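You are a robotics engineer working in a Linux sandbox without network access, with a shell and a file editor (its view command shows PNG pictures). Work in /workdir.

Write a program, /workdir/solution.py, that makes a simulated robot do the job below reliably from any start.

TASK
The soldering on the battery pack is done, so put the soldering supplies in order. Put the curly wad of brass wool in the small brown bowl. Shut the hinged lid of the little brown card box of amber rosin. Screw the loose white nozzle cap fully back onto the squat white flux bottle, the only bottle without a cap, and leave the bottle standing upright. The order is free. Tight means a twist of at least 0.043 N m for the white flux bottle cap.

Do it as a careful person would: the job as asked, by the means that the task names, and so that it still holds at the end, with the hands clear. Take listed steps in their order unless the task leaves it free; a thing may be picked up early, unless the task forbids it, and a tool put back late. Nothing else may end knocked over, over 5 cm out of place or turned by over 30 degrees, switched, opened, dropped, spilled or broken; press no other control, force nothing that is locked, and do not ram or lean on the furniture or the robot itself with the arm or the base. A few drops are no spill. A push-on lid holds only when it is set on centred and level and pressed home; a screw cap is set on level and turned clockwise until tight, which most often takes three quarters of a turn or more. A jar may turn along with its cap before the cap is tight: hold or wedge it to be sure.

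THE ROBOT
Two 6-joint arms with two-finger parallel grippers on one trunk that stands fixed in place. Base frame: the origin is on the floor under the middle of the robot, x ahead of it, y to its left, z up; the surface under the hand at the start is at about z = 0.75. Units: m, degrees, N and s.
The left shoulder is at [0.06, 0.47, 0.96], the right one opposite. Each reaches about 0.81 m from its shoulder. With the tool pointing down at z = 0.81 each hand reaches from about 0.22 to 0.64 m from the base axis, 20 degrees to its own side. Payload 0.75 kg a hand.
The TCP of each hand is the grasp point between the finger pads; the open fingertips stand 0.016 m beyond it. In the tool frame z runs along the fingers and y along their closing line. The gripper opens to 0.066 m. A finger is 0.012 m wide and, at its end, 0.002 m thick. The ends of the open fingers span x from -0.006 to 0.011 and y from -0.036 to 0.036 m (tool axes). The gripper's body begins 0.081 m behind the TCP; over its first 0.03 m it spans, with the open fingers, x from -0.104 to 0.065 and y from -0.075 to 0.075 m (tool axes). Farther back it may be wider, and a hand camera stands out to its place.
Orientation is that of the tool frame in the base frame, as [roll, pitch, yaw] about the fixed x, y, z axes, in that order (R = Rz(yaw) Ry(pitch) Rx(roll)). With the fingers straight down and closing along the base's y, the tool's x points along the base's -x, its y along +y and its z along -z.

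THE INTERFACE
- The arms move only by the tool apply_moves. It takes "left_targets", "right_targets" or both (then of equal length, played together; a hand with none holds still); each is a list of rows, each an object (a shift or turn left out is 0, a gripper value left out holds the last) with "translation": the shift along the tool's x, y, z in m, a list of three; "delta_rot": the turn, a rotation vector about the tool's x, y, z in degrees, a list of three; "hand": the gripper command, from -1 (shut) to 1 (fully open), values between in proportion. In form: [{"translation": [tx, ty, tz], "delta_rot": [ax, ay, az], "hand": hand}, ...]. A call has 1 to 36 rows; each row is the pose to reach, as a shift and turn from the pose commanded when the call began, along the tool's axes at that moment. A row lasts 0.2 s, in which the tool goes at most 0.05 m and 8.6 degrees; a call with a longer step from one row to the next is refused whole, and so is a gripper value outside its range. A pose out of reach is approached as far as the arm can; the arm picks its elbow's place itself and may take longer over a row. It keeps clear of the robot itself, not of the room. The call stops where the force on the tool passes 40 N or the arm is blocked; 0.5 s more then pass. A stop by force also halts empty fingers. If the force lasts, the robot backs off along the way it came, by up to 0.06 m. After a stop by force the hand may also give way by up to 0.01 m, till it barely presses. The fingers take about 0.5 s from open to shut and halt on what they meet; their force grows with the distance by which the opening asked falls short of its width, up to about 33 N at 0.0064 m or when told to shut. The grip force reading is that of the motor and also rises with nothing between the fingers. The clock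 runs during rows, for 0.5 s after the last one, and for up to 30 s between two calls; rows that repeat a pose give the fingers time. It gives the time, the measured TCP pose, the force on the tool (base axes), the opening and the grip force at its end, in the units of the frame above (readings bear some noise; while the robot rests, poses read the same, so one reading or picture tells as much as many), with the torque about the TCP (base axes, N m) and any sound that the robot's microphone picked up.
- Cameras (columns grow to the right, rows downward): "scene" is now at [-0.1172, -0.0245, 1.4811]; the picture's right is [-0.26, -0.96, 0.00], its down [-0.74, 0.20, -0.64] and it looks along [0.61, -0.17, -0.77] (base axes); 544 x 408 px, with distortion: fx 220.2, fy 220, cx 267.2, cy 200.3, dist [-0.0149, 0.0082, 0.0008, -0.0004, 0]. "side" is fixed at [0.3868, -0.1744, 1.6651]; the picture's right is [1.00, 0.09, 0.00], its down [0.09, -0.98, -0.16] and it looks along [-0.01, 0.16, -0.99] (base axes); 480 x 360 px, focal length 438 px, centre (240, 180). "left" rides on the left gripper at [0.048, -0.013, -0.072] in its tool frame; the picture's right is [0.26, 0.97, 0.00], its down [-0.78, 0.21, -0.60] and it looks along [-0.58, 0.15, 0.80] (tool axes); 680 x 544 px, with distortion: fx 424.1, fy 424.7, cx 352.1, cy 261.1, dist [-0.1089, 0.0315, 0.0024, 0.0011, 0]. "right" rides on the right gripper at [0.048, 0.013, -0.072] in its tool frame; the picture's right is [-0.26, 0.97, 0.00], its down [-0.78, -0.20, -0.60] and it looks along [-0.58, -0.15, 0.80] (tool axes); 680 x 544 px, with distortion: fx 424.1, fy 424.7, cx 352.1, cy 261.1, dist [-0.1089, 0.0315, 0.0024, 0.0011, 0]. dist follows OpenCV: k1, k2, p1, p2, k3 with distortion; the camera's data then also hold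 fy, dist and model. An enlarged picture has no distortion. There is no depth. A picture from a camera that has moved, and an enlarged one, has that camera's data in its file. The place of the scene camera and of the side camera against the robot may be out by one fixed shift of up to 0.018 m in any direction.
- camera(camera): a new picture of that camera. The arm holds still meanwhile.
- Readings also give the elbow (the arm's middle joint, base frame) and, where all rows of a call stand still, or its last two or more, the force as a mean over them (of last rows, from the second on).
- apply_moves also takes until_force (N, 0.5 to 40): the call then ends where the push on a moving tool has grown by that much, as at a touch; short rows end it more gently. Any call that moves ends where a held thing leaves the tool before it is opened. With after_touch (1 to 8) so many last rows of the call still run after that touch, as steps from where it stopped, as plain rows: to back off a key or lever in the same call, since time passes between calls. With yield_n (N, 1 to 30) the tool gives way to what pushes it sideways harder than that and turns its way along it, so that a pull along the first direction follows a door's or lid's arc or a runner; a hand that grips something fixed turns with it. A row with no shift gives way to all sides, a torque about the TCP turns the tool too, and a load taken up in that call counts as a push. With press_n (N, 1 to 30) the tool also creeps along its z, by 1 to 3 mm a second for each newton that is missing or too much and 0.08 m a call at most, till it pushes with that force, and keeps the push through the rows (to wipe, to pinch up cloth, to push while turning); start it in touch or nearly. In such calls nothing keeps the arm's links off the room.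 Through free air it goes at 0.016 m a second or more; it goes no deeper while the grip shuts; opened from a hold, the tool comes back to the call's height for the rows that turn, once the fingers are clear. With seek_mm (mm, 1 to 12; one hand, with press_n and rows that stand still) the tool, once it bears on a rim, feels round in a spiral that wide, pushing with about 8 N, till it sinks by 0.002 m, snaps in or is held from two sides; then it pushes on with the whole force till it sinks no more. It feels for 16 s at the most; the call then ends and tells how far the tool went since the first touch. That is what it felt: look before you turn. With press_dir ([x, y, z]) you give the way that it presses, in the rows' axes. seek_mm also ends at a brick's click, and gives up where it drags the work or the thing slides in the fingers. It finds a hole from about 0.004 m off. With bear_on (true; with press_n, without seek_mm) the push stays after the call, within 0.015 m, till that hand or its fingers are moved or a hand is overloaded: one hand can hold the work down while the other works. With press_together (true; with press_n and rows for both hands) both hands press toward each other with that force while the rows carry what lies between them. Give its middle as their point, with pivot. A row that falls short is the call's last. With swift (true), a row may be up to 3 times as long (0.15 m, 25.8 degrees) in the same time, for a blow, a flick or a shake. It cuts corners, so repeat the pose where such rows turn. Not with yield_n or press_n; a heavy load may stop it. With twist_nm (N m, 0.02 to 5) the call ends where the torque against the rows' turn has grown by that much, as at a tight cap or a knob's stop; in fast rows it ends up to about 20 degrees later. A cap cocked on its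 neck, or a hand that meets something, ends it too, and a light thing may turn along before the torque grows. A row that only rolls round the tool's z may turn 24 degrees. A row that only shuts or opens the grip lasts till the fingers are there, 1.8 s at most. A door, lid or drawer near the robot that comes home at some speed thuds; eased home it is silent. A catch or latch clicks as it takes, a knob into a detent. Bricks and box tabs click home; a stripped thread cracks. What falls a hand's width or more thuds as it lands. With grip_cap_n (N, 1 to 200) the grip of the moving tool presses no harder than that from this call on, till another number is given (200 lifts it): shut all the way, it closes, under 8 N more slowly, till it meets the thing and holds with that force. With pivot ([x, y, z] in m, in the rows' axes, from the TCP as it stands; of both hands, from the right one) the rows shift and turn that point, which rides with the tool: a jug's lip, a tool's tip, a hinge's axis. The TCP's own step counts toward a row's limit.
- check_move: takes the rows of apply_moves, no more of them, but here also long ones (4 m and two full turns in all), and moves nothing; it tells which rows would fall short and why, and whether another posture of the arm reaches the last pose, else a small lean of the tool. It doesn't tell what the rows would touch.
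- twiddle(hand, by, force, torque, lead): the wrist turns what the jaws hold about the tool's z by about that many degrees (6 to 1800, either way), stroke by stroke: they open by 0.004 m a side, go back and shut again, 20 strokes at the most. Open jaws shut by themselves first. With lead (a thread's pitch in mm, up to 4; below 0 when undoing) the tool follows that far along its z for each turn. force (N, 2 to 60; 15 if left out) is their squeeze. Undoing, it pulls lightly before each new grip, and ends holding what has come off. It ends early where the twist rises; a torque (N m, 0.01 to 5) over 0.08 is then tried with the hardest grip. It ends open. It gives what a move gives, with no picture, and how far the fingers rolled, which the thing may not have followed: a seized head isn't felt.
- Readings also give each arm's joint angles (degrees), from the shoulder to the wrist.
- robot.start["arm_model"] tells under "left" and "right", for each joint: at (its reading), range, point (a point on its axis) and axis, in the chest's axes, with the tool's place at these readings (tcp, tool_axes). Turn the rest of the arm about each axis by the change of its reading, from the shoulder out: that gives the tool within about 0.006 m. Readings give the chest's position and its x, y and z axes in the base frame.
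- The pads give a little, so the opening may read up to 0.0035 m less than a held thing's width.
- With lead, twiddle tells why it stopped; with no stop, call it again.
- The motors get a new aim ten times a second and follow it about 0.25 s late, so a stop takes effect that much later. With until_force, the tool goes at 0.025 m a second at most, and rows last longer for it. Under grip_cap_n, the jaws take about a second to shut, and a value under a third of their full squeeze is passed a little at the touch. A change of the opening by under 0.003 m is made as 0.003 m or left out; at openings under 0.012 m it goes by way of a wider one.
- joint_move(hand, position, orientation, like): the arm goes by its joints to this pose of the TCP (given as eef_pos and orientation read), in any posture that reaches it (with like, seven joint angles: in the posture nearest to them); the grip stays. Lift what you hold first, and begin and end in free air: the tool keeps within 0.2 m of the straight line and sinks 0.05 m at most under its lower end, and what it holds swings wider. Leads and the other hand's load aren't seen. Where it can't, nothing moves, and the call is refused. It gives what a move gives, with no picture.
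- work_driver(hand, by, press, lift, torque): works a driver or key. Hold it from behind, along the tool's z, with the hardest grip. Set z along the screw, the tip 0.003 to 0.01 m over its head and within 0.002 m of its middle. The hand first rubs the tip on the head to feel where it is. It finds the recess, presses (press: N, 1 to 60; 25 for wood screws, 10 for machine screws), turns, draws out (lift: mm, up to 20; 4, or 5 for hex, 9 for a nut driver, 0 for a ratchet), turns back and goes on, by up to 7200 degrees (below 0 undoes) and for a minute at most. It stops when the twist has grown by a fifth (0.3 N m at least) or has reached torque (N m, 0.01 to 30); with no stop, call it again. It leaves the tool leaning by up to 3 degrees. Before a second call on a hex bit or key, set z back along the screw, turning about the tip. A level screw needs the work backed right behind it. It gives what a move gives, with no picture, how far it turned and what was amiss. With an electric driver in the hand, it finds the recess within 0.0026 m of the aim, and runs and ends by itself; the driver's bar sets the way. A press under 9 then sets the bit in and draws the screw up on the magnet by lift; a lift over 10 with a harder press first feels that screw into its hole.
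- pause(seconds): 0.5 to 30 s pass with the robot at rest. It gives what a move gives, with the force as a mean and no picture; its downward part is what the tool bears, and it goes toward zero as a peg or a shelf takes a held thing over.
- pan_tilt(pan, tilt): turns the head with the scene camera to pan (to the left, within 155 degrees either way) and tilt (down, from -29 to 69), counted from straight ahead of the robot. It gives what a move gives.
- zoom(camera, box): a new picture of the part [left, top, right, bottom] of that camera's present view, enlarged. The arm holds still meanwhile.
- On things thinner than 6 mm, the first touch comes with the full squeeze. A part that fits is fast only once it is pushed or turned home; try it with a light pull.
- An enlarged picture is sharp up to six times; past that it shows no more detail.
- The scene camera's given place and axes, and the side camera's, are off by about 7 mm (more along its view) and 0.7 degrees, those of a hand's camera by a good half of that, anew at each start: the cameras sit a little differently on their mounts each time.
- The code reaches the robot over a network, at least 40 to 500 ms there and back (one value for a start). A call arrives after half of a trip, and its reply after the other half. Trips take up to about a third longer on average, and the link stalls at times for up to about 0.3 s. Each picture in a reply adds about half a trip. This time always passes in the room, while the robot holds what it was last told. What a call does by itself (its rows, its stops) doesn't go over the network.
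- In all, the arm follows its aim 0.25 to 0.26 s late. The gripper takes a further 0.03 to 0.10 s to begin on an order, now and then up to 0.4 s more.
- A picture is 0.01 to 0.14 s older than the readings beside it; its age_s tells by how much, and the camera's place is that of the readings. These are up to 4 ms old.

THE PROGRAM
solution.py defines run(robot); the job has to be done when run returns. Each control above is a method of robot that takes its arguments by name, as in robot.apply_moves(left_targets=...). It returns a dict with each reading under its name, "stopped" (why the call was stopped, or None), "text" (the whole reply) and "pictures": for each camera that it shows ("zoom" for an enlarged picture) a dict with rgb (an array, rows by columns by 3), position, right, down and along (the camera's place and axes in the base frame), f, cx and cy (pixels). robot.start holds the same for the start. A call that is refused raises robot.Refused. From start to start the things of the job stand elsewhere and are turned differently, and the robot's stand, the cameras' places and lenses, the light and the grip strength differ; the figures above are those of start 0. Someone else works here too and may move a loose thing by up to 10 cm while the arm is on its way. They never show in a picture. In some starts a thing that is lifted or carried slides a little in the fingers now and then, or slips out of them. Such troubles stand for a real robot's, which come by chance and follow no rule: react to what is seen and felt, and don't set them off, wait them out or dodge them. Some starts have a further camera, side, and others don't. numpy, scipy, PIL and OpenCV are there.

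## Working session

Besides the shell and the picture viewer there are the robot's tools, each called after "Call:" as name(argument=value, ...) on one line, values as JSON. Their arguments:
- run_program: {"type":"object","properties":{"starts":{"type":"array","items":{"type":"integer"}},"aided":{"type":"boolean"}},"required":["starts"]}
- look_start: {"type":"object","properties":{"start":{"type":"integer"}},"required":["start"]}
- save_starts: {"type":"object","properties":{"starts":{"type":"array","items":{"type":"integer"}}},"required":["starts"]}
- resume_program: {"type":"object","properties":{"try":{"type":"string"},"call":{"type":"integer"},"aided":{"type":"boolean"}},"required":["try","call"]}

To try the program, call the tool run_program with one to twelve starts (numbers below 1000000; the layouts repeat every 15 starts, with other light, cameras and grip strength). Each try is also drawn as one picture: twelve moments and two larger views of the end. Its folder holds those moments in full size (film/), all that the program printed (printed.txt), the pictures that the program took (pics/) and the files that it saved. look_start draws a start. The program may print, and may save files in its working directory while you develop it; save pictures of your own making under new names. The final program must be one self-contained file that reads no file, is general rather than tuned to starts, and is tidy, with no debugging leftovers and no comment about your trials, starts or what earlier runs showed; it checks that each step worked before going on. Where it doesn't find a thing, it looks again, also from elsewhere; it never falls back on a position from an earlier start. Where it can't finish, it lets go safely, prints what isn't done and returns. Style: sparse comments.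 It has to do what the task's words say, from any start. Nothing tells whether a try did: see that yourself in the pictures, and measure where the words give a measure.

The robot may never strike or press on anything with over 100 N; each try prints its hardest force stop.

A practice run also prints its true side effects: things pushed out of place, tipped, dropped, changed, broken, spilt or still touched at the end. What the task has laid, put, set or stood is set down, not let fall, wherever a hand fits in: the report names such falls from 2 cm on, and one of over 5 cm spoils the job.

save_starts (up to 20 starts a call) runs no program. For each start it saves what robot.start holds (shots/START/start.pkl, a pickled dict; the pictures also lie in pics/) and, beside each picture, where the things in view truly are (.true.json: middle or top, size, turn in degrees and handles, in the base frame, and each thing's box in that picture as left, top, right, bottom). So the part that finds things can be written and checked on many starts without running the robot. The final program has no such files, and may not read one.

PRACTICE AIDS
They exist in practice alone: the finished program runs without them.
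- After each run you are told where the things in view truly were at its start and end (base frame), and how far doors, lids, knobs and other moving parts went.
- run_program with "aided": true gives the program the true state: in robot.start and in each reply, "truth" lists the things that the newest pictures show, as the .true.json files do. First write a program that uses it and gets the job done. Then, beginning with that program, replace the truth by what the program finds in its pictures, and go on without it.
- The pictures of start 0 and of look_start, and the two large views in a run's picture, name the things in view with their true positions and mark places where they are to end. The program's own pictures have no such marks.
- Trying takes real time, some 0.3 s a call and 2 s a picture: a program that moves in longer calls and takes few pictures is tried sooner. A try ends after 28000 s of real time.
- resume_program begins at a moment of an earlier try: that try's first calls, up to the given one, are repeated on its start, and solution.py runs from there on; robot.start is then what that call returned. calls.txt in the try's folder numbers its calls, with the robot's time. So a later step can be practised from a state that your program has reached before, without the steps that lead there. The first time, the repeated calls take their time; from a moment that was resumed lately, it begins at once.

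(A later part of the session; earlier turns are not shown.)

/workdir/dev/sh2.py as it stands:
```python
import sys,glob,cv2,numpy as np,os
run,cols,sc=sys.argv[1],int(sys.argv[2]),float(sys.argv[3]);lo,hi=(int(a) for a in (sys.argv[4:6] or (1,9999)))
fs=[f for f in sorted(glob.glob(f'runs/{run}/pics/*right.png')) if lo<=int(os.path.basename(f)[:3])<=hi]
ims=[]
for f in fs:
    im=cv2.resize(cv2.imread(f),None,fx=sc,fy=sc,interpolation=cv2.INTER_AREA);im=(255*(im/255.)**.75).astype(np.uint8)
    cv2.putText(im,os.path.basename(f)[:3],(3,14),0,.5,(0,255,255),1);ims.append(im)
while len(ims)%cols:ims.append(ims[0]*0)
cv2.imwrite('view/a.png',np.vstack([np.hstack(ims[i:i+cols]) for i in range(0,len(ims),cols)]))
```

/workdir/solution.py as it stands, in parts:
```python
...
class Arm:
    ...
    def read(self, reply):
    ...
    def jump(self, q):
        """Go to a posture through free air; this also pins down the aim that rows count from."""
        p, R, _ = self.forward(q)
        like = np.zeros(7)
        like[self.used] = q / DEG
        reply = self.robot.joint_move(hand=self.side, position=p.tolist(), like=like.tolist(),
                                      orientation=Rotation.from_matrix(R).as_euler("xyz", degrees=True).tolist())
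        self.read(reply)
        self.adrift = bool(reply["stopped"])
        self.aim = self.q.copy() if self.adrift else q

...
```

Call:
run_program(starts=[450011,450012,450013,450014,731115,731116,731118,731121,90007,90009,90010,90011])

```text
start 450011: the program ran to its end; ended at 297 s after 202 calls; force stops 0; side effects: none; picture: runs/056_start450011/film.png
truly, at the start (base frame, m): brass wool wad middle [0.502, -0.107, 0.758], turned -178.0 degrees; brown scrap bowl middle [0.549, -0.317, 0.764], turned -85.0 degrees; rosin box lid middle [0.519, 0.07, 0.779], turned to 110.0 degrees (shut 0.0, open 140.0); white flux bottle middle [0.574, -0.044, 0.785], turned -87.0 degrees; red balance wire middle [0.331, 0.131, 0.798]; white balance wire middle [0.322, 0.115, 0.797]; yellow balance wire middle [0.328, 0.14, 0.795]; red power lead middle [0.275, 0.112, 0.79]; bare battery pack middle [0.347, 0.124, 0.773], turned -106.0 degrees; grey power lead middle [0.409, 0.191, 0.779]; work lamp head middle [0.562, 0.243, 0.919], turned to -0.0 degrees (shut -35.0, open 35.0); solder wire middle [0.463, 0.192, 0.78]; tweezers leg middle [0.337, 0.237, 0.754], turned to -0.0 degrees (shut 0.0, open 5.0); steel tweezers middle [0.337, 0.251, 0.754], turned -69.0 degrees; pink wire offcut middle [0.421, 0.2, 0.751]; solder spool middle [0.475, 0.19, 0.763], turned -90.0 degrees
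truly, at the end (base frame, m): brass wool wad middle [0.553, -0.315, 0.77], turned 165.0 degrees; brown scrap bowl middle [0.549, -0.318, 0.764], turned -85.0 degrees; rosin box lid middle [0.497, 0.07, 0.765], turned to -0.0 degrees (shut 0.0, open 140.0); white flux bottle middle [0.454, -0.147, 0.785], turned -128.0 degrees; yellow balance wire middle [0.328, 0.14, 0.795]; red balance wire middle [0.331, 0.131, 0.798]; work lamp head middle [0.562, 0.243, 0.919], turned to -0.0 degrees (shut -35.0, open 35.0); white balance wire middle [0.322, 0.115, 0.797]; red power lead middle [0.275, 0.112, 0.79]; white flux bottle cap middle [0.454, -0.147, 0.827], turned -85.0 degrees; pliers handle middle [0.374, -0.273, 0.758], turned to 0.0 degrees (shut 0.0, open 32.0); tweezers leg middle [0.337, 0.237, 0.754], turned to -0.0 degrees (shut 0.0, open 5.0); steel tweezers middle [0.337, 0.251, 0.754], turned -69.0 degrees; combination pliers middle [0.402, -0.251, 0.758], turned -90.0 degrees; grey power lead middle [0.409, 0.191, 0.779]; iron switch middle [0.354, -0.115, 0.773], turned to -12.0 degrees (shut -12.0, open 12.0)
truly, parts that move: rosin box lid turns from 0 (shut) to 140 (open) degrees: 110 at the start, -0 to 110 on the way, -0 at the end; work lamp head turns from -35 (shut) to 35 (open) degrees: -0 at the start, -0 to -0 on the way, -0 at the end; tweezers leg turns from 0 (shut) to 5 (open) degrees: -0 at the start, -0 to -0 on the way, -0 at the end; iron switch turns from -12 (shut) to 12 (open) degrees: -12 at the start, -12 to -12 on the way, -12 at the end; pliers handle turns from 0 (shut) to 32 (open) degrees: 0 at the start, 0 to 0 on the way, 0 at the end; glue gun trigger turns from 0 (shut) to 20 (open) degrees: -0 at the start, -0 to -0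 on the way, -0 at the end

start 450012: the program ran to its end; ended at 251 s after 196 calls; force stops 0; side effects: none; picture: runs/056_start450012/film.png
truly, at the start (base frame, m): brass wool wad middle [0.434, -0.117, 0.758], turned -90.0 degrees; brown scrap bowl middle [0.546, -0.28, 0.764], turned 163.0 degrees; rosin box lid middle [0.469, 0.02, 0.779], turned to 110.0 degrees (shut 0.0, open 140.0); white flux bottle middle [0.512, -0.072, 0.785], turned -4.0 degrees; work lamp head middle [0.512, 0.193, 0.919], turned to -0.0 degrees (shut -35.0, open 35.0); red balance wire middle [0.281, 0.081, 0.798]; yellow balance wire middle [0.278, 0.09, 0.795]; white balance wire middle [0.272, 0.065, 0.797]; grey power lead middle [0.359, 0.141, 0.779]; bare battery pack middle [0.297, 0.074, 0.773], turned -106.0 degrees; solder wire middle [0.413, 0.142, 0.78]; red power lead middle [0.225, 0.062, 0.79]; iron switch middle [0.304, -0.165, 0.773], turned to -12.0 degrees (shut -12.0, open 12.0); combination pliers middle [0.352, -0.301, 0.758], turned -90.0 degrees; solder spool middle [0.425, 0.14, 0.763], turned -90.0 degrees; soldering iron middle [0.328, -0.117, 0.76], turned -118.0 degrees
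truly, at the end (base frame, m): brass wool wad middle [0.548, -0.278, 0.772], turned -115.0 degrees; brown scrap bowl middle [0.546, -0.28, 0.764], turned 163.0 degrees; rosin box lid middle [0.448, 0.02, 0.765], turned to -0.0 degrees (shut 0.0, open 140.0); white flux bottle middle [0.445, -0.131, 0.785], turned -114.0 degrees; work lamp head middle [0.512, 0.193, 0.919], turned to -0.0 degrees (shut -35.0, open 35.0); iron switch middle [0.304, -0.165, 0.773], turned to -12.0 degrees (shut -12.0, open 12.0); combination pliers middle [0.352, -0.301, 0.758], turned -90.0 degrees; pliers handle middle [0.324, -0.323, 0.758], turned to 0.0 degrees (shut 0.0, open 32.0); direct socket middle [0.414, 0.382, 0.805], turned -88.0 degrees; grey spare knob middle [0.366, 0.39, 0.785], turned to -0.0 degrees (shut -135.0, open 135.0); white flux bottle cap middle [0.445, -0.131, 0.827], turned -120.0 degrees; yellow balance wire middle [0.278, 0.09, 0.795]; red balance wire middle [0.281, 0.081, 0.798]; steel tweezers middle [0.287, 0.201, 0.754], turned -69.0 degrees; tweezers leg middle [0.287, 0.187, 0.754], turned to -0.0 degrees (shut 0.0, open 5.0); grey power lead middle [0.359, 0.141, 0.779]
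truly, parts that move: rosin box lid turns from 0 (shut) to 140 (open) degrees: 110 at the start, -0 to 110 on the way, -0 at the end; work lamp head turns from -35 (shut) to 35 (open) degrees: -0 at the start, -0 to -0 on the way, -0 at the end; iron switch turns from -12 (shut) to 12 (open) degrees: -12 at the start, -12 to -12 on the way, -12 at the end; pliers handle turns from 0 (shut) to 32 (open) degrees: 0 at the start, 0 to 0 on the way, 0 at the end; grey spare knob turns from -135 (shut) to 135 (open) degrees: -0 at the start, -0 to -0 on the way, -0 at the end; tweezers leg turns from 0 (shut) to 5 (open) degrees: -0 at the start, -0 to -0 on the way, -0 at the end; glue gun trigger turns from 0 (shut) to 20 (open) degrees: -0 at the start, -0 to -0 on the way, -0 at the end

start 450013: the program ran to its end; ended at 326 s after 209 calls; force stops 0; side effects: none; picture: runs/056_start450013/film.png
truly, at the start (base frame, m): brass wool wad middle [0.479, -0.089, 0.758], turned 162.0 degrees; brown scrap bowl middle [0.569, -0.199, 0.764], turned -89.0 degrees; rosin box lid middle [0.469, 0.07, 0.779], turned to 110.0 degrees (shut 0.0, open 140.0); white flux bottle middle [0.567, -0.058, 0.785], turned 58.0 degrees; red balance wire middle [0.281, 0.131, 0.798]; yellow balance wire middle [0.278, 0.14, 0.795]; white balance wire middle [0.272, 0.115, 0.797]; work lamp head middle [0.512, 0.243, 0.919], turned to -0.0 degrees (shut -35.0, open 35.0); grey power lead middle [0.359, 0.191, 0.779]; bare battery pack middle [0.297, 0.124, 0.773], turned -106.0 degrees; red power lead middle [0.225, 0.112, 0.79]; combination pliers middle [0.352, -0.251, 0.758], turned -90.0 degrees; solder wire middle [0.413, 0.192, 0.78]; iron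 switch middle [0.304, -0.115, 0.773], turned to -12.0 degrees (shut -12.0, open 12.0); pliers handle middle [0.324, -0.273, 0.758], turned to 0.0 degrees (shut 0.0, open 32.0); soldering iron middle [0.328, -0.067, 0.76], turned -118.0 degrees
truly, at the end (base frame, m): brass wool wad middle [0.57, -0.203, 0.772], turned 141.0 degrees; brown scrap bowl middle [0.569, -0.2, 0.764], turned -90.0 degrees; rosin box lid middle [0.447, 0.07, 0.765], turned to -0.0 degrees (shut 0.0, open 140.0); white flux bottle middle [0.472, -0.187, 0.785], turned -62.0 degrees; work lamp head middle [0.512, 0.243, 0.919], turned to -0.0 degrees (shut -35.0, open 35.0); red balance wire middle [0.281, 0.131, 0.798]; yellow balance wire middle [0.278, 0.14, 0.795]; white balance wire middle [0.272, 0.115, 0.797]; grey power lead middle [0.359, 0.191, 0.779]; pliers handle middle [0.324, -0.273, 0.758], turned to 0.0 degrees (shut 0.0, open 32.0); combination pliers middle [0.352, -0.251, 0.758], turned -90.0 degrees; tweezers leg middle [0.287, 0.237, 0.754], turned to -0.0 degrees (shut 0.0, open 5.0); steel tweezers middle [0.287, 0.251, 0.754], turned -69.0 degrees; white flux bottle cap middle [0.472, -0.187, 0.827], turned -147.0 degrees; red power lead middle [0.225, 0.112, 0.79]; solder wire middle [0.413, 0.192, 0.78]
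truly, parts that move: rosin box lid turns from 0 (shut) to 140 (open) degrees: 110 at the start, -0 to 110 on the way, -0 at the end; work lamp head turns from -35 (shut) to 35 (open) degrees: -0 at the start, -0 to -0 on the way, -0 at the end; iron switch turns from -12 (shut) to 12 (open) degrees: -12 at the start, -12 to -12 on the way, -12 at the end; pliers handle turns from 0 (shut) to 32 (open) degrees: 0 at the start, 0 to 0 on the way, 0 at the end; tweezers leg turns from 0 (shut) to 5 (open) degrees: -0 at the start, -0 to -0 on the way, -0 at the end; glue gun trigger turns from 0 (shut) to 20 (open) degrees: -0 at the start, -0 to -0 on the way, -0 at the end

start 450014: the program ran to its end; ended at 291 s after 202 calls; force stops 0; side effects: none; picture: runs/056_start450014/film.png
truly, at the start (base frame, m): brass wool wad middle [0.51, -0.103, 0.758], turned 13.0 degrees; brown scrap bowl middle [0.549, -0.26, 0.764], turned -4.0 degrees; rosin box lid middle [0.519, 0.07, 0.779], turned to 110.0 degrees (shut 0.0, open 140.0); white flux bottle middle [0.603, -0.043, 0.785], turned 107.0 degrees; combination pliers middle [0.402, -0.251, 0.758], turned -90.0 degrees; pliers handle middle [0.374, -0.273, 0.758], turned to 0.0 degrees (shut 0.0, open 32.0); white balance wire middle [0.322, 0.115, 0.797]; red power lead middle [0.275, 0.112, 0.79]; red balance wire middle [0.331, 0.131, 0.798]; iron switch middle [0.354, -0.115, 0.773], turned to -12.0 degrees (shut -12.0, open 12.0); yellow balance wire middle [0.328, 0.14, 0.795]; soldering iron middle [0.378, -0.067, 0.76], turned -118.0 degrees; bare battery pack middle [0.347, 0.124, 0.773], turned -106.0 degrees; grey power lead middle [0.409, 0.191, 0.779]; tweezers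 leg middle [0.337, 0.237, 0.754], turned to -0.0 degrees (shut 0.0, open 5.0); steel tweezers middle [0.337, 0.251, 0.754], turned -69.0 degrees
truly, at the end (base frame, m): brass wool wad middle [0.548, -0.26, 0.77], turned -17.0 degrees; brown scrap bowl middle [0.549, -0.26, 0.764], turned -4.0 degrees; rosin box lid middle [0.497, 0.069, 0.765], turned to -0.0 degrees (shut 0.0, open 140.0); white flux bottle middle [0.46, -0.144, 0.785], turned -171.0 degrees; yellow balance wire middle [0.328, 0.14, 0.795]; red balance wire middle [0.331, 0.131, 0.798]; work lamp head middle [0.562, 0.243, 0.919], turned to -0.0 degrees (shut -35.0, open 35.0); white balance wire middle [0.322, 0.115, 0.797]; red power lead middle [0.275, 0.112, 0.79]; pliers handle middle [0.374, -0.273, 0.758], turned to 0.0 degrees (shut 0.0, open 32.0); white flux bottle cap middle [0.46, -0.144, 0.827], turned 178.0 degrees; tweezers leg middle [0.337, 0.237, 0.754], turned to -0.0 degrees (shut 0.0, open 5.0); steel tweezers middle [0.337, 0.251, 0.754], turned -69.0 degrees; combination pliers middle [0.402, -0.251, 0.758], turned -90.0 degrees; grey power lead middle [0.409, 0.191, 0.779]; iron switch middle [0.354, -0.115, 0.773], turned to -12.0 degrees (shut -12.0, open 12.0)
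truly, parts that move: rosin box lid turns from 0 (shut) to 140 (open) degrees: 110 at the start, -0 to 110 on the way, -0 at the end; pliers handle turns from 0 (shut) to 32 (open) degrees: 0 at the start, 0 to 0 on the way, 0 at the end; iron switch turns from -12 (shut) to 12 (open) degrees: -12 at the start, -12 to -12 on the way, -12 at the end; tweezers leg turns from 0 (shut) to 5 (open) degrees: -0 at the start, -0 to -0 on the way, -0 at the end; work lamp head turns from -35 (shut) to 35 (open) degrees: -0 at the start, -0 to -0 on the way, -0 at the end; glue gun trigger turns from 0 (shut) to 20 (open) degrees: -0 at the start, -0 to -0 on the way, -0 at the end

start 731115: the program ran to its end; ended at 272 s after 193 calls; force stops 0; side effects: none; picture: runs/056_start731115/film.png
truly, at the start (base frame, m): brass wool wad middle [0.479, -0.039, 0.758], turned 97.0 degrees; brown scrap bowl middle [0.516, -0.245, 0.764], turned -114.0 degrees; rosin box lid middle [0.469, 0.07, 0.779], turned to 110.0 degrees (shut 0.0, open 140.0); white flux bottle middle [0.567, -0.031, 0.785], turned 132.0 degrees; iron switch middle [0.304, -0.115, 0.773], turned to -12.0 degrees (shut -12.0, open 12.0); soldering iron middle [0.328, -0.067, 0.76], turned -118.0 degrees; combination pliers middle [0.352, -0.251, 0.758], turned -90.0 degrees; red balance wire middle [0.281, 0.131, 0.798]; white balance wire middle [0.272, 0.115, 0.797]; yellow balance wire middle [0.278, 0.14, 0.795]; pliers handle middle [0.324, -0.273, 0.758], turned to 0.0 degrees (shut 0.0, open 32.0); red power lead middle [0.225, 0.112, 0.79]; bare battery pack middle [0.297, 0.124, 0.773], turned -106.0 degrees; work lamp head middle [0.512, 0.243, 0.919], turned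 to -0.0 degrees (shut -35.0, open 35.0); grey power lead middle [0.359, 0.191, 0.779]; white flux bottle cap middle [0.54, -0.115, 0.768], turned -90.0 degrees
truly, at the end (base frame, m): brass wool wad middle [0.517, -0.248, 0.772], turned 86.0 degrees; brown scrap bowl middle [0.517, -0.245, 0.764], turned -114.0 degrees; rosin box lid middle [0.448, 0.07, 0.765], turned to -0.0 degrees (shut 0.0, open 140.0); white flux bottle middle [0.438, -0.128, 0.785], turned 9.0 degrees; work lamp head middle [0.512, 0.243, 0.919], turned to -0.0 degrees (shut -35.0, open 35.0); red balance wire middle [0.281, 0.131, 0.798]; yellow balance wire middle [0.278, 0.14, 0.795]; white balance wire middle [0.272, 0.115, 0.797]; pliers handle middle [0.324, -0.273, 0.758], turned to 0.0 degrees (shut 0.0, open 32.0); grey power lead middle [0.359, 0.191, 0.779]; combination pliers middle [0.352, -0.251, 0.758], turned -90.0 degrees; tweezers leg middle [0.287, 0.237, 0.754], turned to -0.0 degrees (shut 0.0, open 5.0); steel tweezers middle [0.287, 0.251, 0.754], turned -69.0 degrees; red power lead middle [0.225, 0.112, 0.79]; white flux bottle cap middle [0.438, -0.128, 0.827], turned -104.0 degrees; iron switch middle [0.304, -0.115, 0.773], turned to -12.0 degrees (shut -12.0, open 12.0)
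truly, parts that move: rosin box lid turns from 0 (shut) to 140 (open) degrees: 110 at the start, -0 to 110 on the way, -0 at the end; iron switch turns from -12 (shut) to 12 (open) degrees: -12 at the start, -12 to -12 on the way, -12 at the end; pliers handle turns from 0 (shut) to 32 (open) degrees: 0 at the start, 0 to 0 on the way, 0 at the end; work lamp head turns from -35 (shut) to 35 (open) degrees: -0 at the start, -0 to -0 on the way, -0 at the end; tweezers leg turns from 0 (shut) to 5 (open) degrees: -0 at the start, -0 to -0 on the way, -0 at the end; glue gun trigger turns from 0 (shut) to 20 (open) degrees: -0 at the start, -0 to -0 on the way, -0 at the end

start 731116: the program ran to its end; ended at 327 s after 196 calls; force stops 0; side effects: none; picture: runs/056_start731116/film.png
truly, at the start (base frame, m): brass wool wad middle [0.482, -0.034, 0.758], turned 9.0 degrees; brown scrap bowl middle [0.54, -0.311, 0.764], turned 156.0 degrees; rosin box lid middle [0.469, 0.07, 0.779], turned to 110.0 degrees (shut 0.0, open 140.0); white flux bottle middle [0.555, -0.043, 0.785], turned 172.0 degrees; red balance wire middle [0.281, 0.131, 0.798]; white balance wire middle [0.272, 0.115, 0.797]; yellow balance wire middle [0.278, 0.14, 0.795]; red power lead middle [0.225, 0.112, 0.79]; bare battery pack middle [0.297, 0.124, 0.773], turned -106.0 degrees; combination pliers middle [0.352, -0.251, 0.758], turned -90.0 degrees; pliers handle middle [0.325, -0.273, 0.758], turned to 0.0 degrees (shut 0.0, open 32.0); iron switch middle [0.304, -0.115, 0.773], turned to -12.0 degrees (shut -12.0, open 12.0); work lamp head middle [0.512, 0.244, 0.919], turned to -0.0 degrees (shut -35.0, open 35.0); grey power lead middle [0.359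, 0.191, 0.779]; soldering iron middle [0.328, -0.067, 0.76], turned -118.0 degrees; solder wire middle [0.413, 0.192, 0.78]
truly, at the end (base frame, m): brass wool wad middle [0.546, -0.305, 0.769], turned -76.0 degrees; brown scrap bowl middle [0.544, -0.308, 0.764], turned 156.0 degrees; rosin box lid middle [0.447, 0.069, 0.765], turned to -0.0 degrees (shut 0.0, open 140.0); white flux bottle middle [0.475, -0.188, 0.785], turned 70.0 degrees; work lamp head middle [0.512, 0.244, 0.919], turned to -0.0 degrees (shut -35.0, open 35.0); red balance wire middle [0.281, 0.131, 0.798]; yellow balance wire middle [0.278, 0.14, 0.795]; white balance wire middle [0.272, 0.115, 0.797]; grey power lead middle [0.359, 0.191, 0.779]; pliers handle middle [0.325, -0.273, 0.758], turned to 0.0 degrees (shut 0.0, open 32.0); tweezers leg middle [0.287, 0.237, 0.754], turned to -0.0 degrees (shut 0.0, open 5.0); steel tweezers middle [0.287, 0.251, 0.754], turned -69.0 degrees; combination pliers middle [0.352, -0.251, 0.758], turned -90.0 degrees; red power lead middle [0.225, 0.112, 0.79]; solder wire middle [0.413, 0.192, 0.78]; white flux bottle cap middle [0.475, -0.188, 0.827], turned -155.0 degrees
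truly, parts that move: rosin box lid turns from 0 (shut) to 140 (open) degrees: 110 at the start, -0 to 110 on the way, -0 at the end; pliers handle turns from 0 (shut) to 32 (open) degrees: 0 at the start, 0 to 0 on the way, 0 at the end; iron switch turns from -12 (shut) to 12 (open) degrees: -12 at the start, -12 to -12 on the way, -12 at the end; work lamp head turns from -35 (shut) to 35 (open) degrees: -0 at the start, -0 to -0 on the way, -0 at the end; tweezers leg turns from 0 (shut) to 5 (open) degrees: -0 at the start, -0 to -0 on the way, -0 at the end; glue gun trigger turns from 0 (shut) to 20 (open) degrees: -0 at the start, -0 to -0 on the way, -0 at the end

start 731118: the program ran to its end; ended at 301 s after 189 calls; force stops 0; side effects: none; picture: runs/056_start731118/film.png
truly, at the start (base frame, m): brass wool wad middle [0.469, -0.04, 0.758], turned -77.0 degrees; brown scrap bowl middle [0.565, -0.246, 0.764], turned -45.0 degrees; rosin box lid middle [0.469, 0.07, 0.779], turned to 110.0 degrees (shut 0.0, open 140.0); white flux bottle middle [0.557, -0.043, 0.785], turned 173.0 degrees; red balance wire middle [0.281, 0.131, 0.798]; white balance wire middle [0.272, 0.115, 0.797]; yellow balance wire middle [0.278, 0.14, 0.795]; work lamp head middle [0.512, 0.244, 0.919], turned to -0.0 degrees (shut -35.0, open 35.0); grey power lead middle [0.359, 0.191, 0.779]; bare battery pack middle [0.297, 0.124, 0.773], turned -106.0 degrees; solder wire middle [0.413, 0.192, 0.78]; solder spool middle [0.425, 0.19, 0.763], turned -90.0 degrees; pink wire offcut middle [0.371, 0.2, 0.751]; tweezers leg middle [0.287, 0.237, 0.754], turned to -0.0 degrees (shut 0.0, open 5.0); steel tweezers middle [0.287, 0.251, 0.754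], turned -69.0 degrees; rosin box middle [0.45, 0.07, 0.757], turned -90.0 degrees
truly, at the end (base frame, m): brass wool wad middle [0.568, -0.243, 0.773], turned -112.0 degrees; brown scrap bowl middle [0.566, -0.246, 0.764], turned -45.0 degrees; rosin box lid middle [0.447, 0.07, 0.765], turned to -0.0 degrees (shut 0.0, open 140.0); white flux bottle middle [0.439, -0.127, 0.785], turned 74.0 degrees; work lamp head middle [0.512, 0.244, 0.919], turned to -0.0 degrees (shut -35.0, open 35.0); red balance wire middle [0.281, 0.131, 0.798]; yellow balance wire middle [0.278, 0.14, 0.795]; white balance wire middle [0.272, 0.115, 0.797]; grey power lead middle [0.359, 0.191, 0.779]; tweezers leg middle [0.287, 0.237, 0.754], turned to -0.0 degrees (shut 0.0, open 5.0); steel tweezers middle [0.287, 0.251, 0.754], turned -69.0 degrees; pliers handle middle [0.325, -0.273, 0.758], turned to 0.0 degrees (shut 0.0, open 32.0); combination pliers middle [0.352, -0.251, 0.758], turned -90.0 degrees; white flux bottle cap middle [0.439, -0.127, 0.827], turned -65.0 degrees; solder wire middle [0.413, 0.192, 0.78]; bare battery pack middle [0.297, 0.124, 0.773], turned -106.0 degrees
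truly, parts that move: rosin box lid turns from 0 (shut) to 140 (open) degrees: 110 at the start, -0 to 110 on the way, -0 at the end; work lamp head turns from -35 (shut) to 35 (open) degrees: -0 at the start, -0 to -0 on the way, -0 at the end; tweezers leg turns from 0 (shut) to 5 (open) degrees: -0 at the start, -0 to -0 on the way, -0 at the end; pliers handle turns from 0 (shut) to 32 (open) degrees: 0 at the start, 0 to 0 on the way, 0 at the end; iron switch turns from -12 (shut) to 12 (open) degrees: -12 at the start, -12 to -12 on the way, -12 at the end; glue gun trigger turns from 0 (shut) to 20 (open) degrees: -0 at the start, -0 to -0 on the way, -0 at the end

start 731121: the program ran to its end; ended at 260 s after 176 calls; force stops 0; side effects: none; picture: runs/056_start731121/film.png
truly, at the start (base frame, m): brass wool wad middle [0.518, -0.029, 0.758], turned -110.0 degrees; brown scrap bowl middle [0.563, -0.26, 0.764], turned 160.0 degrees; rosin box lid middle [0.519, 0.07, 0.779], turned to 110.0 degrees (shut 0.0, open 140.0); white flux bottle middle [0.603, -0.054, 0.785], turned 94.0 degrees; red balance wire middle [0.331, 0.131, 0.798]; white balance wire middle [0.322, 0.115, 0.797]; yellow balance wire middle [0.328, 0.14, 0.795]; iron switch middle [0.354, -0.115, 0.773], turned to -12.0 degrees (shut -12.0, open 12.0); red power lead middle [0.275, 0.112, 0.79]; soldering iron middle [0.378, -0.067, 0.76], turned -118.0 degrees; bare battery pack middle [0.347, 0.124, 0.773], turned -106.0 degrees; grey power lead middle [0.409, 0.191, 0.779]; combination pliers middle [0.402, -0.251, 0.758], turned -90.0 degrees; work lamp head middle [0.562, 0.243, 0.919], turned to -0.0 degrees (shut -35.0, open 35.0); pliers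 handle middle [0.374, -0.273, 0.758], turned to 0.0 degrees (shut 0.0, open 32.0); solder wire middle [0.463, 0.192, 0.78]
truly, at the end (base frame, m): brass wool wad middle [0.569, -0.257, 0.772], turned -128.0 degrees; brown scrap bowl middle [0.566, -0.26, 0.764], turned 160.0 degrees; rosin box lid middle [0.496, 0.069, 0.765], turned to -0.0 degrees (shut 0.0, open 140.0); white flux bottle middle [0.469, -0.161, 0.785], turned -8.0 degrees; yellow balance wire middle [0.328, 0.14, 0.795]; red balance wire middle [0.331, 0.131, 0.798]; white balance wire middle [0.322, 0.115, 0.797]; work lamp head middle [0.562, 0.243, 0.919], turned to -0.0 degrees (shut -35.0, open 35.0); red power lead middle [0.275, 0.112, 0.79]; pliers handle middle [0.374, -0.273, 0.758], turned to 0.0 degrees (shut 0.0, open 32.0); tweezers leg middle [0.337, 0.237, 0.754], turned to -0.0 degrees (shut 0.0, open 5.0); white flux bottle cap middle [0.469, -0.161, 0.827], turned -19.0 degrees; steel tweezers middle [0.337, 0.251, 0.754], turned -69.0 degrees; combination pliers middle [0.402, -0.251, 0.758], turned -90.0 degrees; grey power lead middle [0.409, 0.191, 0.779]; iron switch middle [0.354, -0.115, 0.773], turned to -12.0 degrees (shut -12.0, open 12.0)
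truly, parts that move: rosin box lid turns from 0 (shut) to 140 (open) degrees: 110 at the start, -0 to 110 on the way, -0 at the end; iron switch turns from -12 (shut) to 12 (open) degrees: -12 at the start, -12 to -12 on the way, -12 at the end; work lamp head turns from -35 (shut) to 35 (open) degrees: -0 at the start, -0 to -0 on the way, -0 at the end; pliers handle turns from 0 (shut) to 32 (open) degrees: 0 at the start, 0 to 0 on the way, 0 at the end; tweezers leg turns from 0 (shut) to 5 (open) degrees: -0 at the start, -0 to -0 on the way, -0 at the end; glue gun trigger turns from 0 (shut) to 20 (open) degrees: -0 at the start, -0 to -0 on the way, -0 at the end

start 90007: the program ran to its end; ended at 309 s after 194 calls; force stops 0; side effects: none; picture: runs/056_start90007/film.png
truly, at the start (base frame, m): brass wool wad middle [0.444, -0.084, 0.758], turned -108.0 degrees; brown scrap bowl middle [0.504, -0.295, 0.764], turned 176.0 degrees; rosin box lid middle [0.469, 0.07, 0.779], turned to 110.0 degrees (shut 0.0, open 140.0); white flux bottle middle [0.542, -0.06, 0.785], turned -68.0 degrees; work lamp head middle [0.512, 0.244, 0.919], turned to -0.0 degrees (shut -35.0, open 35.0); iron switch middle [0.304, -0.115, 0.773], turned to -12.0 degrees (shut -12.0, open 12.0); red balance wire middle [0.281, 0.131, 0.798]; yellow balance wire middle [0.278, 0.14, 0.795]; white balance wire middle [0.272, 0.115, 0.797]; soldering iron middle [0.328, -0.067, 0.76], turned -118.0 degrees; grey power lead middle [0.359, 0.191, 0.779]; bare battery pack middle [0.297, 0.124, 0.773], turned -106.0 degrees; combination pliers middle [0.352, -0.251, 0.758], turned -90.0 degrees; solder wire middle [0.413, 0.192, 0.78]; pliers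 handle middle [0.325, -0.273, 0.758], turned to 0.0 degrees (shut 0.0, open 32.0); solder spool middle [0.425, 0.19, 0.763], turned -90.0 degrees
truly, at the end (base frame, m): brass wool wad middle [0.504, -0.294, 0.773], turned -147.0 degrees; brown scrap bowl middle [0.502, -0.294, 0.764], turned 177.0 degrees; rosin box lid middle [0.446, 0.068, 0.765], turned to -0.0 degrees (shut 0.0, open 140.0); white flux bottle middle [0.442, -0.128, 0.785], turned -168.0 degrees; work lamp head middle [0.512, 0.244, 0.919], turned to -0.0 degrees (shut -35.0, open 35.0); yellow balance wire middle [0.278, 0.14, 0.795]; red balance wire middle [0.281, 0.131, 0.798]; pliers handle middle [0.325, -0.273, 0.758], turned to 0.0 degrees (shut 0.0, open 32.0); white balance wire middle [0.272, 0.115, 0.797]; combination pliers middle [0.352, -0.251, 0.758], turned -90.0 degrees; grey power lead middle [0.359, 0.191, 0.779]; tweezers leg middle [0.287, 0.237, 0.754], turned to -0.0 degrees (shut 0.0, open 5.0); steel tweezers middle [0.287, 0.251, 0.754], turned -69.0 degrees; white flux bottle cap middle [0.442, -0.128, 0.827], turned -146.0 degrees; red power lead middle [0.225, 0.112, 0.79]; iron switch middle [0.304, -0.115, 0.773], turned to -12.0 degrees (shut -12.0, open 12.0)
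truly, parts that move: rosin box lid turns from 0 (shut) to 140 (open) degrees: 110 at the start, -0 to 110 on the way, -0 at the end; work lamp head turns from -35 (shut) to 35 (open) degrees: -0 at the start, -0 to -0 on the way, -0 at the end; iron switch turns from -12 (shut) to 12 (open) degrees: -12 at the start, -12 to -12 on the way, -12 at the end; pliers handle turns from 0 (shut) to 32 (open) degrees: 0 at the start, 0 to 0 on the way, 0 at the end; tweezers leg turns from 0 (shut) to 5 (open) degrees: -0 at the start, -0 to -0 on the way, -0 at the end; glue gun trigger turns from 0 (shut) to 20 (open) degrees: -0 at the start, -0 to -0 on the way, -0 at the end

start 90009: the program ran to its end; ended at 265 s after 188 calls; force stops 0; side effects: none; picture: runs/056_start90009/film.png
truly, at the start (base frame, m): brass wool wad middle [0.493, -0.053, 0.758], turned -61.0 degrees; brown scrap bowl middle [0.613, -0.234, 0.764], turned -13.0 degrees; rosin box lid middle [0.519, 0.07, 0.779], turned to 110.0 degrees (shut 0.0, open 140.0); white flux bottle middle [0.576, -0.028, 0.785], turned -95.0 degrees; iron switch middle [0.354, -0.115, 0.773], turned to -12.0 degrees (shut -12.0, open 12.0); soldering iron middle [0.378, -0.067, 0.76], turned -118.0 degrees; combination pliers middle [0.402, -0.251, 0.758], turned -90.0 degrees; pliers handle middle [0.374, -0.273, 0.758], turned to 0.0 degrees (shut 0.0, open 32.0); red balance wire middle [0.331, 0.131, 0.798]; white balance wire middle [0.322, 0.115, 0.797]; yellow balance wire middle [0.328, 0.14, 0.795]; red power lead middle [0.275, 0.112, 0.79]; bare battery pack middle [0.347, 0.124, 0.773], turned -106.0 degrees; grey power lead middle [0.409, 0.191, 0.779]; work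 lamp head middle [0.562, 0.243, 0.919], turned to -0.0 degrees (shut -35.0, open 35.0); white flux bottle cap middle [0.59, -0.115, 0.768], turned -90.0 degrees
truly, at the end (base frame, m): brass wool wad middle [0.616, -0.229, 0.769], turned -88.0 degrees; brown scrap bowl middle [0.615, -0.233, 0.764], turned -12.0 degrees; rosin box lid middle [0.497, 0.069, 0.765], turned to -0.0 degrees (shut 0.0, open 140.0); white flux bottle middle [0.453, -0.144, 0.785], turned 158.0 degrees; yellow balance wire middle [0.328, 0.14, 0.795]; red balance wire middle [0.331, 0.131, 0.798]; white balance wire middle [0.322, 0.115, 0.797]; work lamp head middle [0.562, 0.243, 0.919], turned to -0.0 degrees (shut -35.0, open 35.0); red power lead middle [0.275, 0.112, 0.79]; tweezers leg middle [0.337, 0.237, 0.754], turned to -0.0 degrees (shut 0.0, open 5.0); white flux bottle cap middle [0.453, -0.144, 0.827], turned -20.0 degrees; steel tweezers middle [0.337, 0.251, 0.754], turned -69.0 degrees; pliers handle middle [0.374, -0.273, 0.758], turned to 0.0 degrees (shut 0.0, open 32.0); grey power lead middle [0.409, 0.191, 0.779]; combination pliers middle [0.402, -0.251, 0.758], turned -90.0 degrees; bare battery pack middle [0.347, 0.124, 0.773], turned -106.0 degrees
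truly, parts that move: rosin box lid turns from 0 (shut) to 140 (open) degrees: 110 at the start, -0 to 110 on the way, -0 at the end; iron switch turns from -12 (shut) to 12 (open) degrees: -12 at the start, -12 to -12 on the way, -12 at the end; pliers handle turns from 0 (shut) to 32 (open) degrees: 0 at the start, 0 to 0 on the way, 0 at the end; work lamp head turns from -35 (shut) to 35 (open) degrees: -0 at the start, -0 to -0 on the way, -0 at the end; tweezers leg turns from 0 (shut) to 5 (open) degrees: -0 at the start, -0 to -0 on the way, -0 at the end; glue gun trigger turns from 0 (shut) to 20 (open) degrees: -0 at the start, -0 to -0 on the way, -0 at the end

start 90010: the program ran to its end; ended at 312 s after 213 calls; force stops 0; side effects: none; picture: runs/056_start90010/film.png
truly, at the start (base frame, m): brass wool wad middle [0.476, 0.005, 0.758], turned 93.0 degrees; brown scrap bowl middle [0.51, -0.202, 0.764], turned -75.0 degrees; rosin box lid middle [0.469, 0.12, 0.779], turned to 110.0 degrees (shut 0.0, open 140.0); white flux bottle middle [0.567, 0.015, 0.785], turned -143.0 degrees; work lamp head middle [0.512, 0.293, 0.919], turned to -0.0 degrees (shut -35.0, open 35.0); red balance wire middle [0.281, 0.181, 0.798]; white balance wire middle [0.272, 0.165, 0.797]; yellow balance wire middle [0.278, 0.19, 0.795]; iron switch middle [0.304, -0.065, 0.773], turned to -12.0 degrees (shut -12.0, open 12.0); bare battery pack middle [0.297, 0.174, 0.773], turned -106.0 degrees; grey power lead middle [0.359, 0.241, 0.779]; soldering iron middle [0.328, -0.017, 0.76], turned -118.0 degrees; solder wire middle [0.413, 0.242, 0.78]; combination pliers middle [0.352, -0.201, 0.758], turned -90.0 degrees; pliers handle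 middle [0.324, -0.223, 0.758], turned to 0.0 degrees (shut 0.0, open 32.0); solder spool middle [0.425, 0.24, 0.763], turned -90.0 degrees
truly, at the end (base frame, m): brass wool wad middle [0.51, -0.203, 0.77], turned 64.0 degrees; brown scrap bowl middle [0.511, -0.202, 0.764], turned -75.0 degrees; rosin box lid middle [0.448, 0.12, 0.765], turned to -0.0 degrees (shut 0.0, open 140.0); white flux bottle middle [0.425, -0.105, 0.785], turned -93.0 degrees; work lamp head middle [0.512, 0.293, 0.919], turned to -0.0 degrees (shut -35.0, open 35.0); red balance wire middle [0.281, 0.181, 0.798]; yellow balance wire middle [0.278, 0.19, 0.795]; white balance wire middle [0.272, 0.165, 0.797]; grey power lead middle [0.359, 0.241, 0.779]; bare battery pack middle [0.297, 0.174, 0.773], turned -106.0 degrees; tweezers leg middle [0.287, 0.287, 0.754], turned to -0.0 degrees (shut 0.0, open 5.0); steel tweezers middle [0.287, 0.301, 0.754], turned -69.0 degrees; pliers handle middle [0.324, -0.223, 0.758], turned to 0.0 degrees (shut 0.0, open 32.0); solder wire middle [0.413, 0.242, 0.78]; combination pliers middle [0.352, -0.201, 0.758], turned -90.0 degrees; white flux bottle cap middle [0.425, -0.105, 0.827], turned 79.0 degrees
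truly, parts that move: rosin box lid turns from 0 (shut) to 140 (open) degrees: 110 at the start, -0 to 110 on the way, -0 at the end; work lamp head turns from -35 (shut) to 35 (open) degrees: -0 at the start, -0 to -0 on the way, -0 at the end; iron switch turns from -12 (shut) to 12 (open) degrees: -12 at the start, -12 to -12 on the way, -12 at the end; pliers handle turns from 0 (shut) to 32 (open) degrees: 0 at the start, 0 to 0 on the way, 0 at the end; tweezers leg turns from 0 (shut) to 5 (open) degrees: -0 at the start, -0 to -0 on the way, -0 at the end; glue gun trigger turns from 0 (shut) to 20 (open) degrees: -0 at the start, -0 to -0 on the way, -0 at the end; power strip switch turns from -12 (shut) to 12 (open) degrees: 12 at the start, 12 to 12 on the way, 12 at the end

start 90011: the program ran to its end; ended at 338 s after 197 calls; force stops 0; side effects: none; picture: runs/056_start90011/film.png
truly, at the start (base frame, m): brass wool wad middle [0.502, -0.107, 0.758], turned -178.0 degrees; brown scrap bowl middle [0.549, -0.317, 0.764], turned -85.0 degrees; rosin box lid middle [0.519, 0.07, 0.779], turned to 110.0 degrees (shut 0.0, open 140.0); white flux bottle middle [0.574, -0.044, 0.785], turned -87.0 degrees; white balance wire middle [0.322, 0.115, 0.797]; red balance wire middle [0.331, 0.131, 0.798]; red power lead middle [0.275, 0.112, 0.79]; yellow balance wire middle [0.328, 0.14, 0.795]; bare battery pack middle [0.347, 0.124, 0.773], turned -106.0 degrees; iron switch middle [0.354, -0.115, 0.773], turned to -12.0 degrees (shut -12.0, open 12.0); grey power lead middle [0.409, 0.191, 0.779]; soldering iron middle [0.378, -0.067, 0.76], turned -118.0 degrees; tweezers leg middle [0.337, 0.237, 0.754], turned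 to -0.0 degrees (shut 0.0, open 5.0); steel tweezers middle [0.337, 0.251, 0.754], turned -69.0 degrees; work lamp head middle [0.562, 0.244, 0.919], turned to -0.0 degrees (shut -35.0, open 35.0); solder wire middle [0.463, 0.192, 0.78]
truly, at the end (base frame, m): brass wool wad middle [0.558, -0.315, 0.772], turned 149.0 degrees; brown scrap bowl middle [0.549, -0.317, 0.764], turned -85.0 degrees; rosin box lid middle [0.496, 0.07, 0.765], turned to -0.0 degrees (shut 0.0, open 140.0); white flux bottle middle [0.457, -0.156, 0.785], turned -124.0 degrees; yellow balance wire middle [0.328, 0.14, 0.795]; red balance wire middle [0.331, 0.131, 0.798]; work lamp head middle [0.562, 0.244, 0.919], turned to -0.0 degrees (shut -35.0, open 35.0); white balance wire middle [0.322, 0.115, 0.797]; white flux bottle cap middle [0.457, -0.156, 0.827], turned -81.0 degrees; red power lead middle [0.275, 0.112, 0.79]; pliers handle middle [0.375, -0.273, 0.758], turned to 0.0 degrees (shut 0.0, open 32.0); tweezers leg middle [0.337, 0.237, 0.754], turned to -0.0 degrees (shut 0.0, open 5.0); steel tweezers middle [0.337, 0.251, 0.754], turned -69.0 degrees; combination pliers middle [0.402, -0.251, 0.758], turned -90.0 degrees; grey power lead middle [0.409, 0.191, 0.779]; iron switch middle [0.354, -0.115, 0.773], turned to -12.0 degrees (shut -12.0, open 12.0)
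truly, parts that move: rosin box lid turns from 0 (shut) to 140 (open) degrees: 110 at the start, -0 to 110 on the way, -0 at the end; iron switch turns from -12 (shut) to 12 (open) degrees: -12 at the start, -12 to -12 on the way, -12 at the end; tweezers leg turns from 0 (shut) to 5 (open) degrees: -0 at the start, -0 to -0 on the way, -0 at the end; work lamp head turns from -35 (shut) to 35 (open) degrees: -0 at the start, -0 to -0 on the way, -0 at the end; pliers handle turns from 0 (shut) to 32 (open) degrees: 0 at the start, 0 to 0 on the way, 0 at the end; glue gun trigger turns from 0 (shut) to 20 (open) degrees: -0 at the start, -0 to -0 on the way, -0 at the end
```

```bash
cd /workdir; cat runs/056_*/printed.txt; cmp solution.py solution_055.py && cmp solution.py runs/056_start90011/solution.py && echo same; for d in runs/056_*; do echo "${d##*start} pics $(ls $d/pics/*right.png | wc -l) stops $(grep joint_move $d/calls.txt | tail -n +3 | cut -d' ' -f1 | tr '\n' ',')"; done; grep -n -i -E "dbg|truth|pickle|trial|start [0-9]" solution.py; python3 - <<'E'
import cv2,glob,numpy as np,subprocess
o=[]
for d in sorted(glob.glob('runs/056_*')):
  if len(glob.glob(d+'/pics/*right*.png'))>41 or open(d+'/calls.txt').read().count('joint_move')>2:
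    subprocess.run(f'python3 dev/sh2.py {d[5:]} 14 0.16 30 400',shell=True);im=cv2.imread('view/a.png');im[-3:]=(0,0,255);cv2.putText(im,d[14:],(40,20),0,.6,(0,255,0),2);o.append(im)
cv2.imwrite('view/a.png',np.vstack(o))
E
```

```text
same
450011 pics 41 stops 
450012 pics 40 stops 
450013 pics 47 stops 
450014 pics 41 stops 
731115 pics 41 stops 
731116 pics 41 stops 
731118 pics 41 stops 
731121 pics 38 stops 
90007 pics 40 stops 
90009 pics 43 stops 
90010 pics 42 stops 
90011 pics 41 stops 
```

View /workdir/view/a.png

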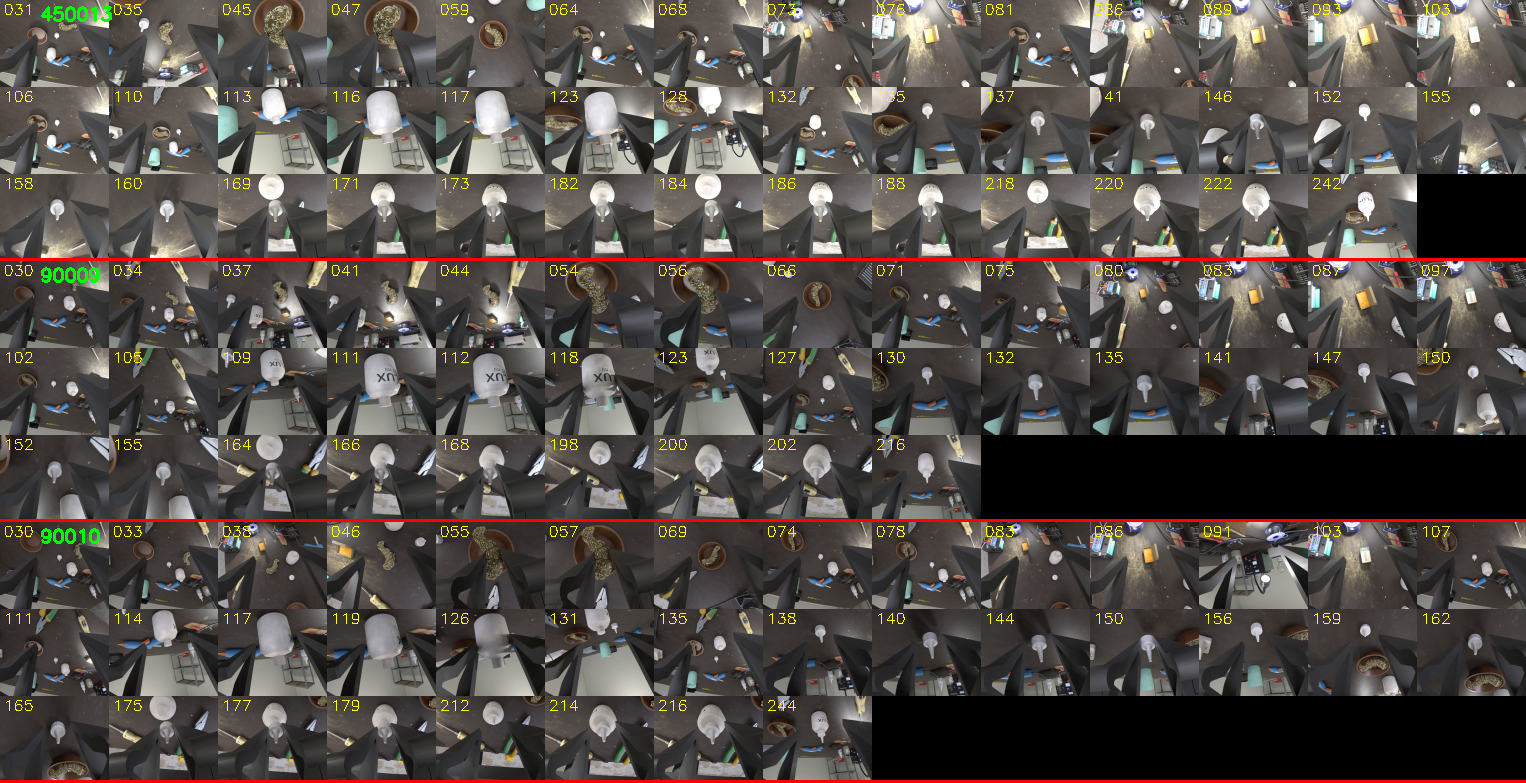

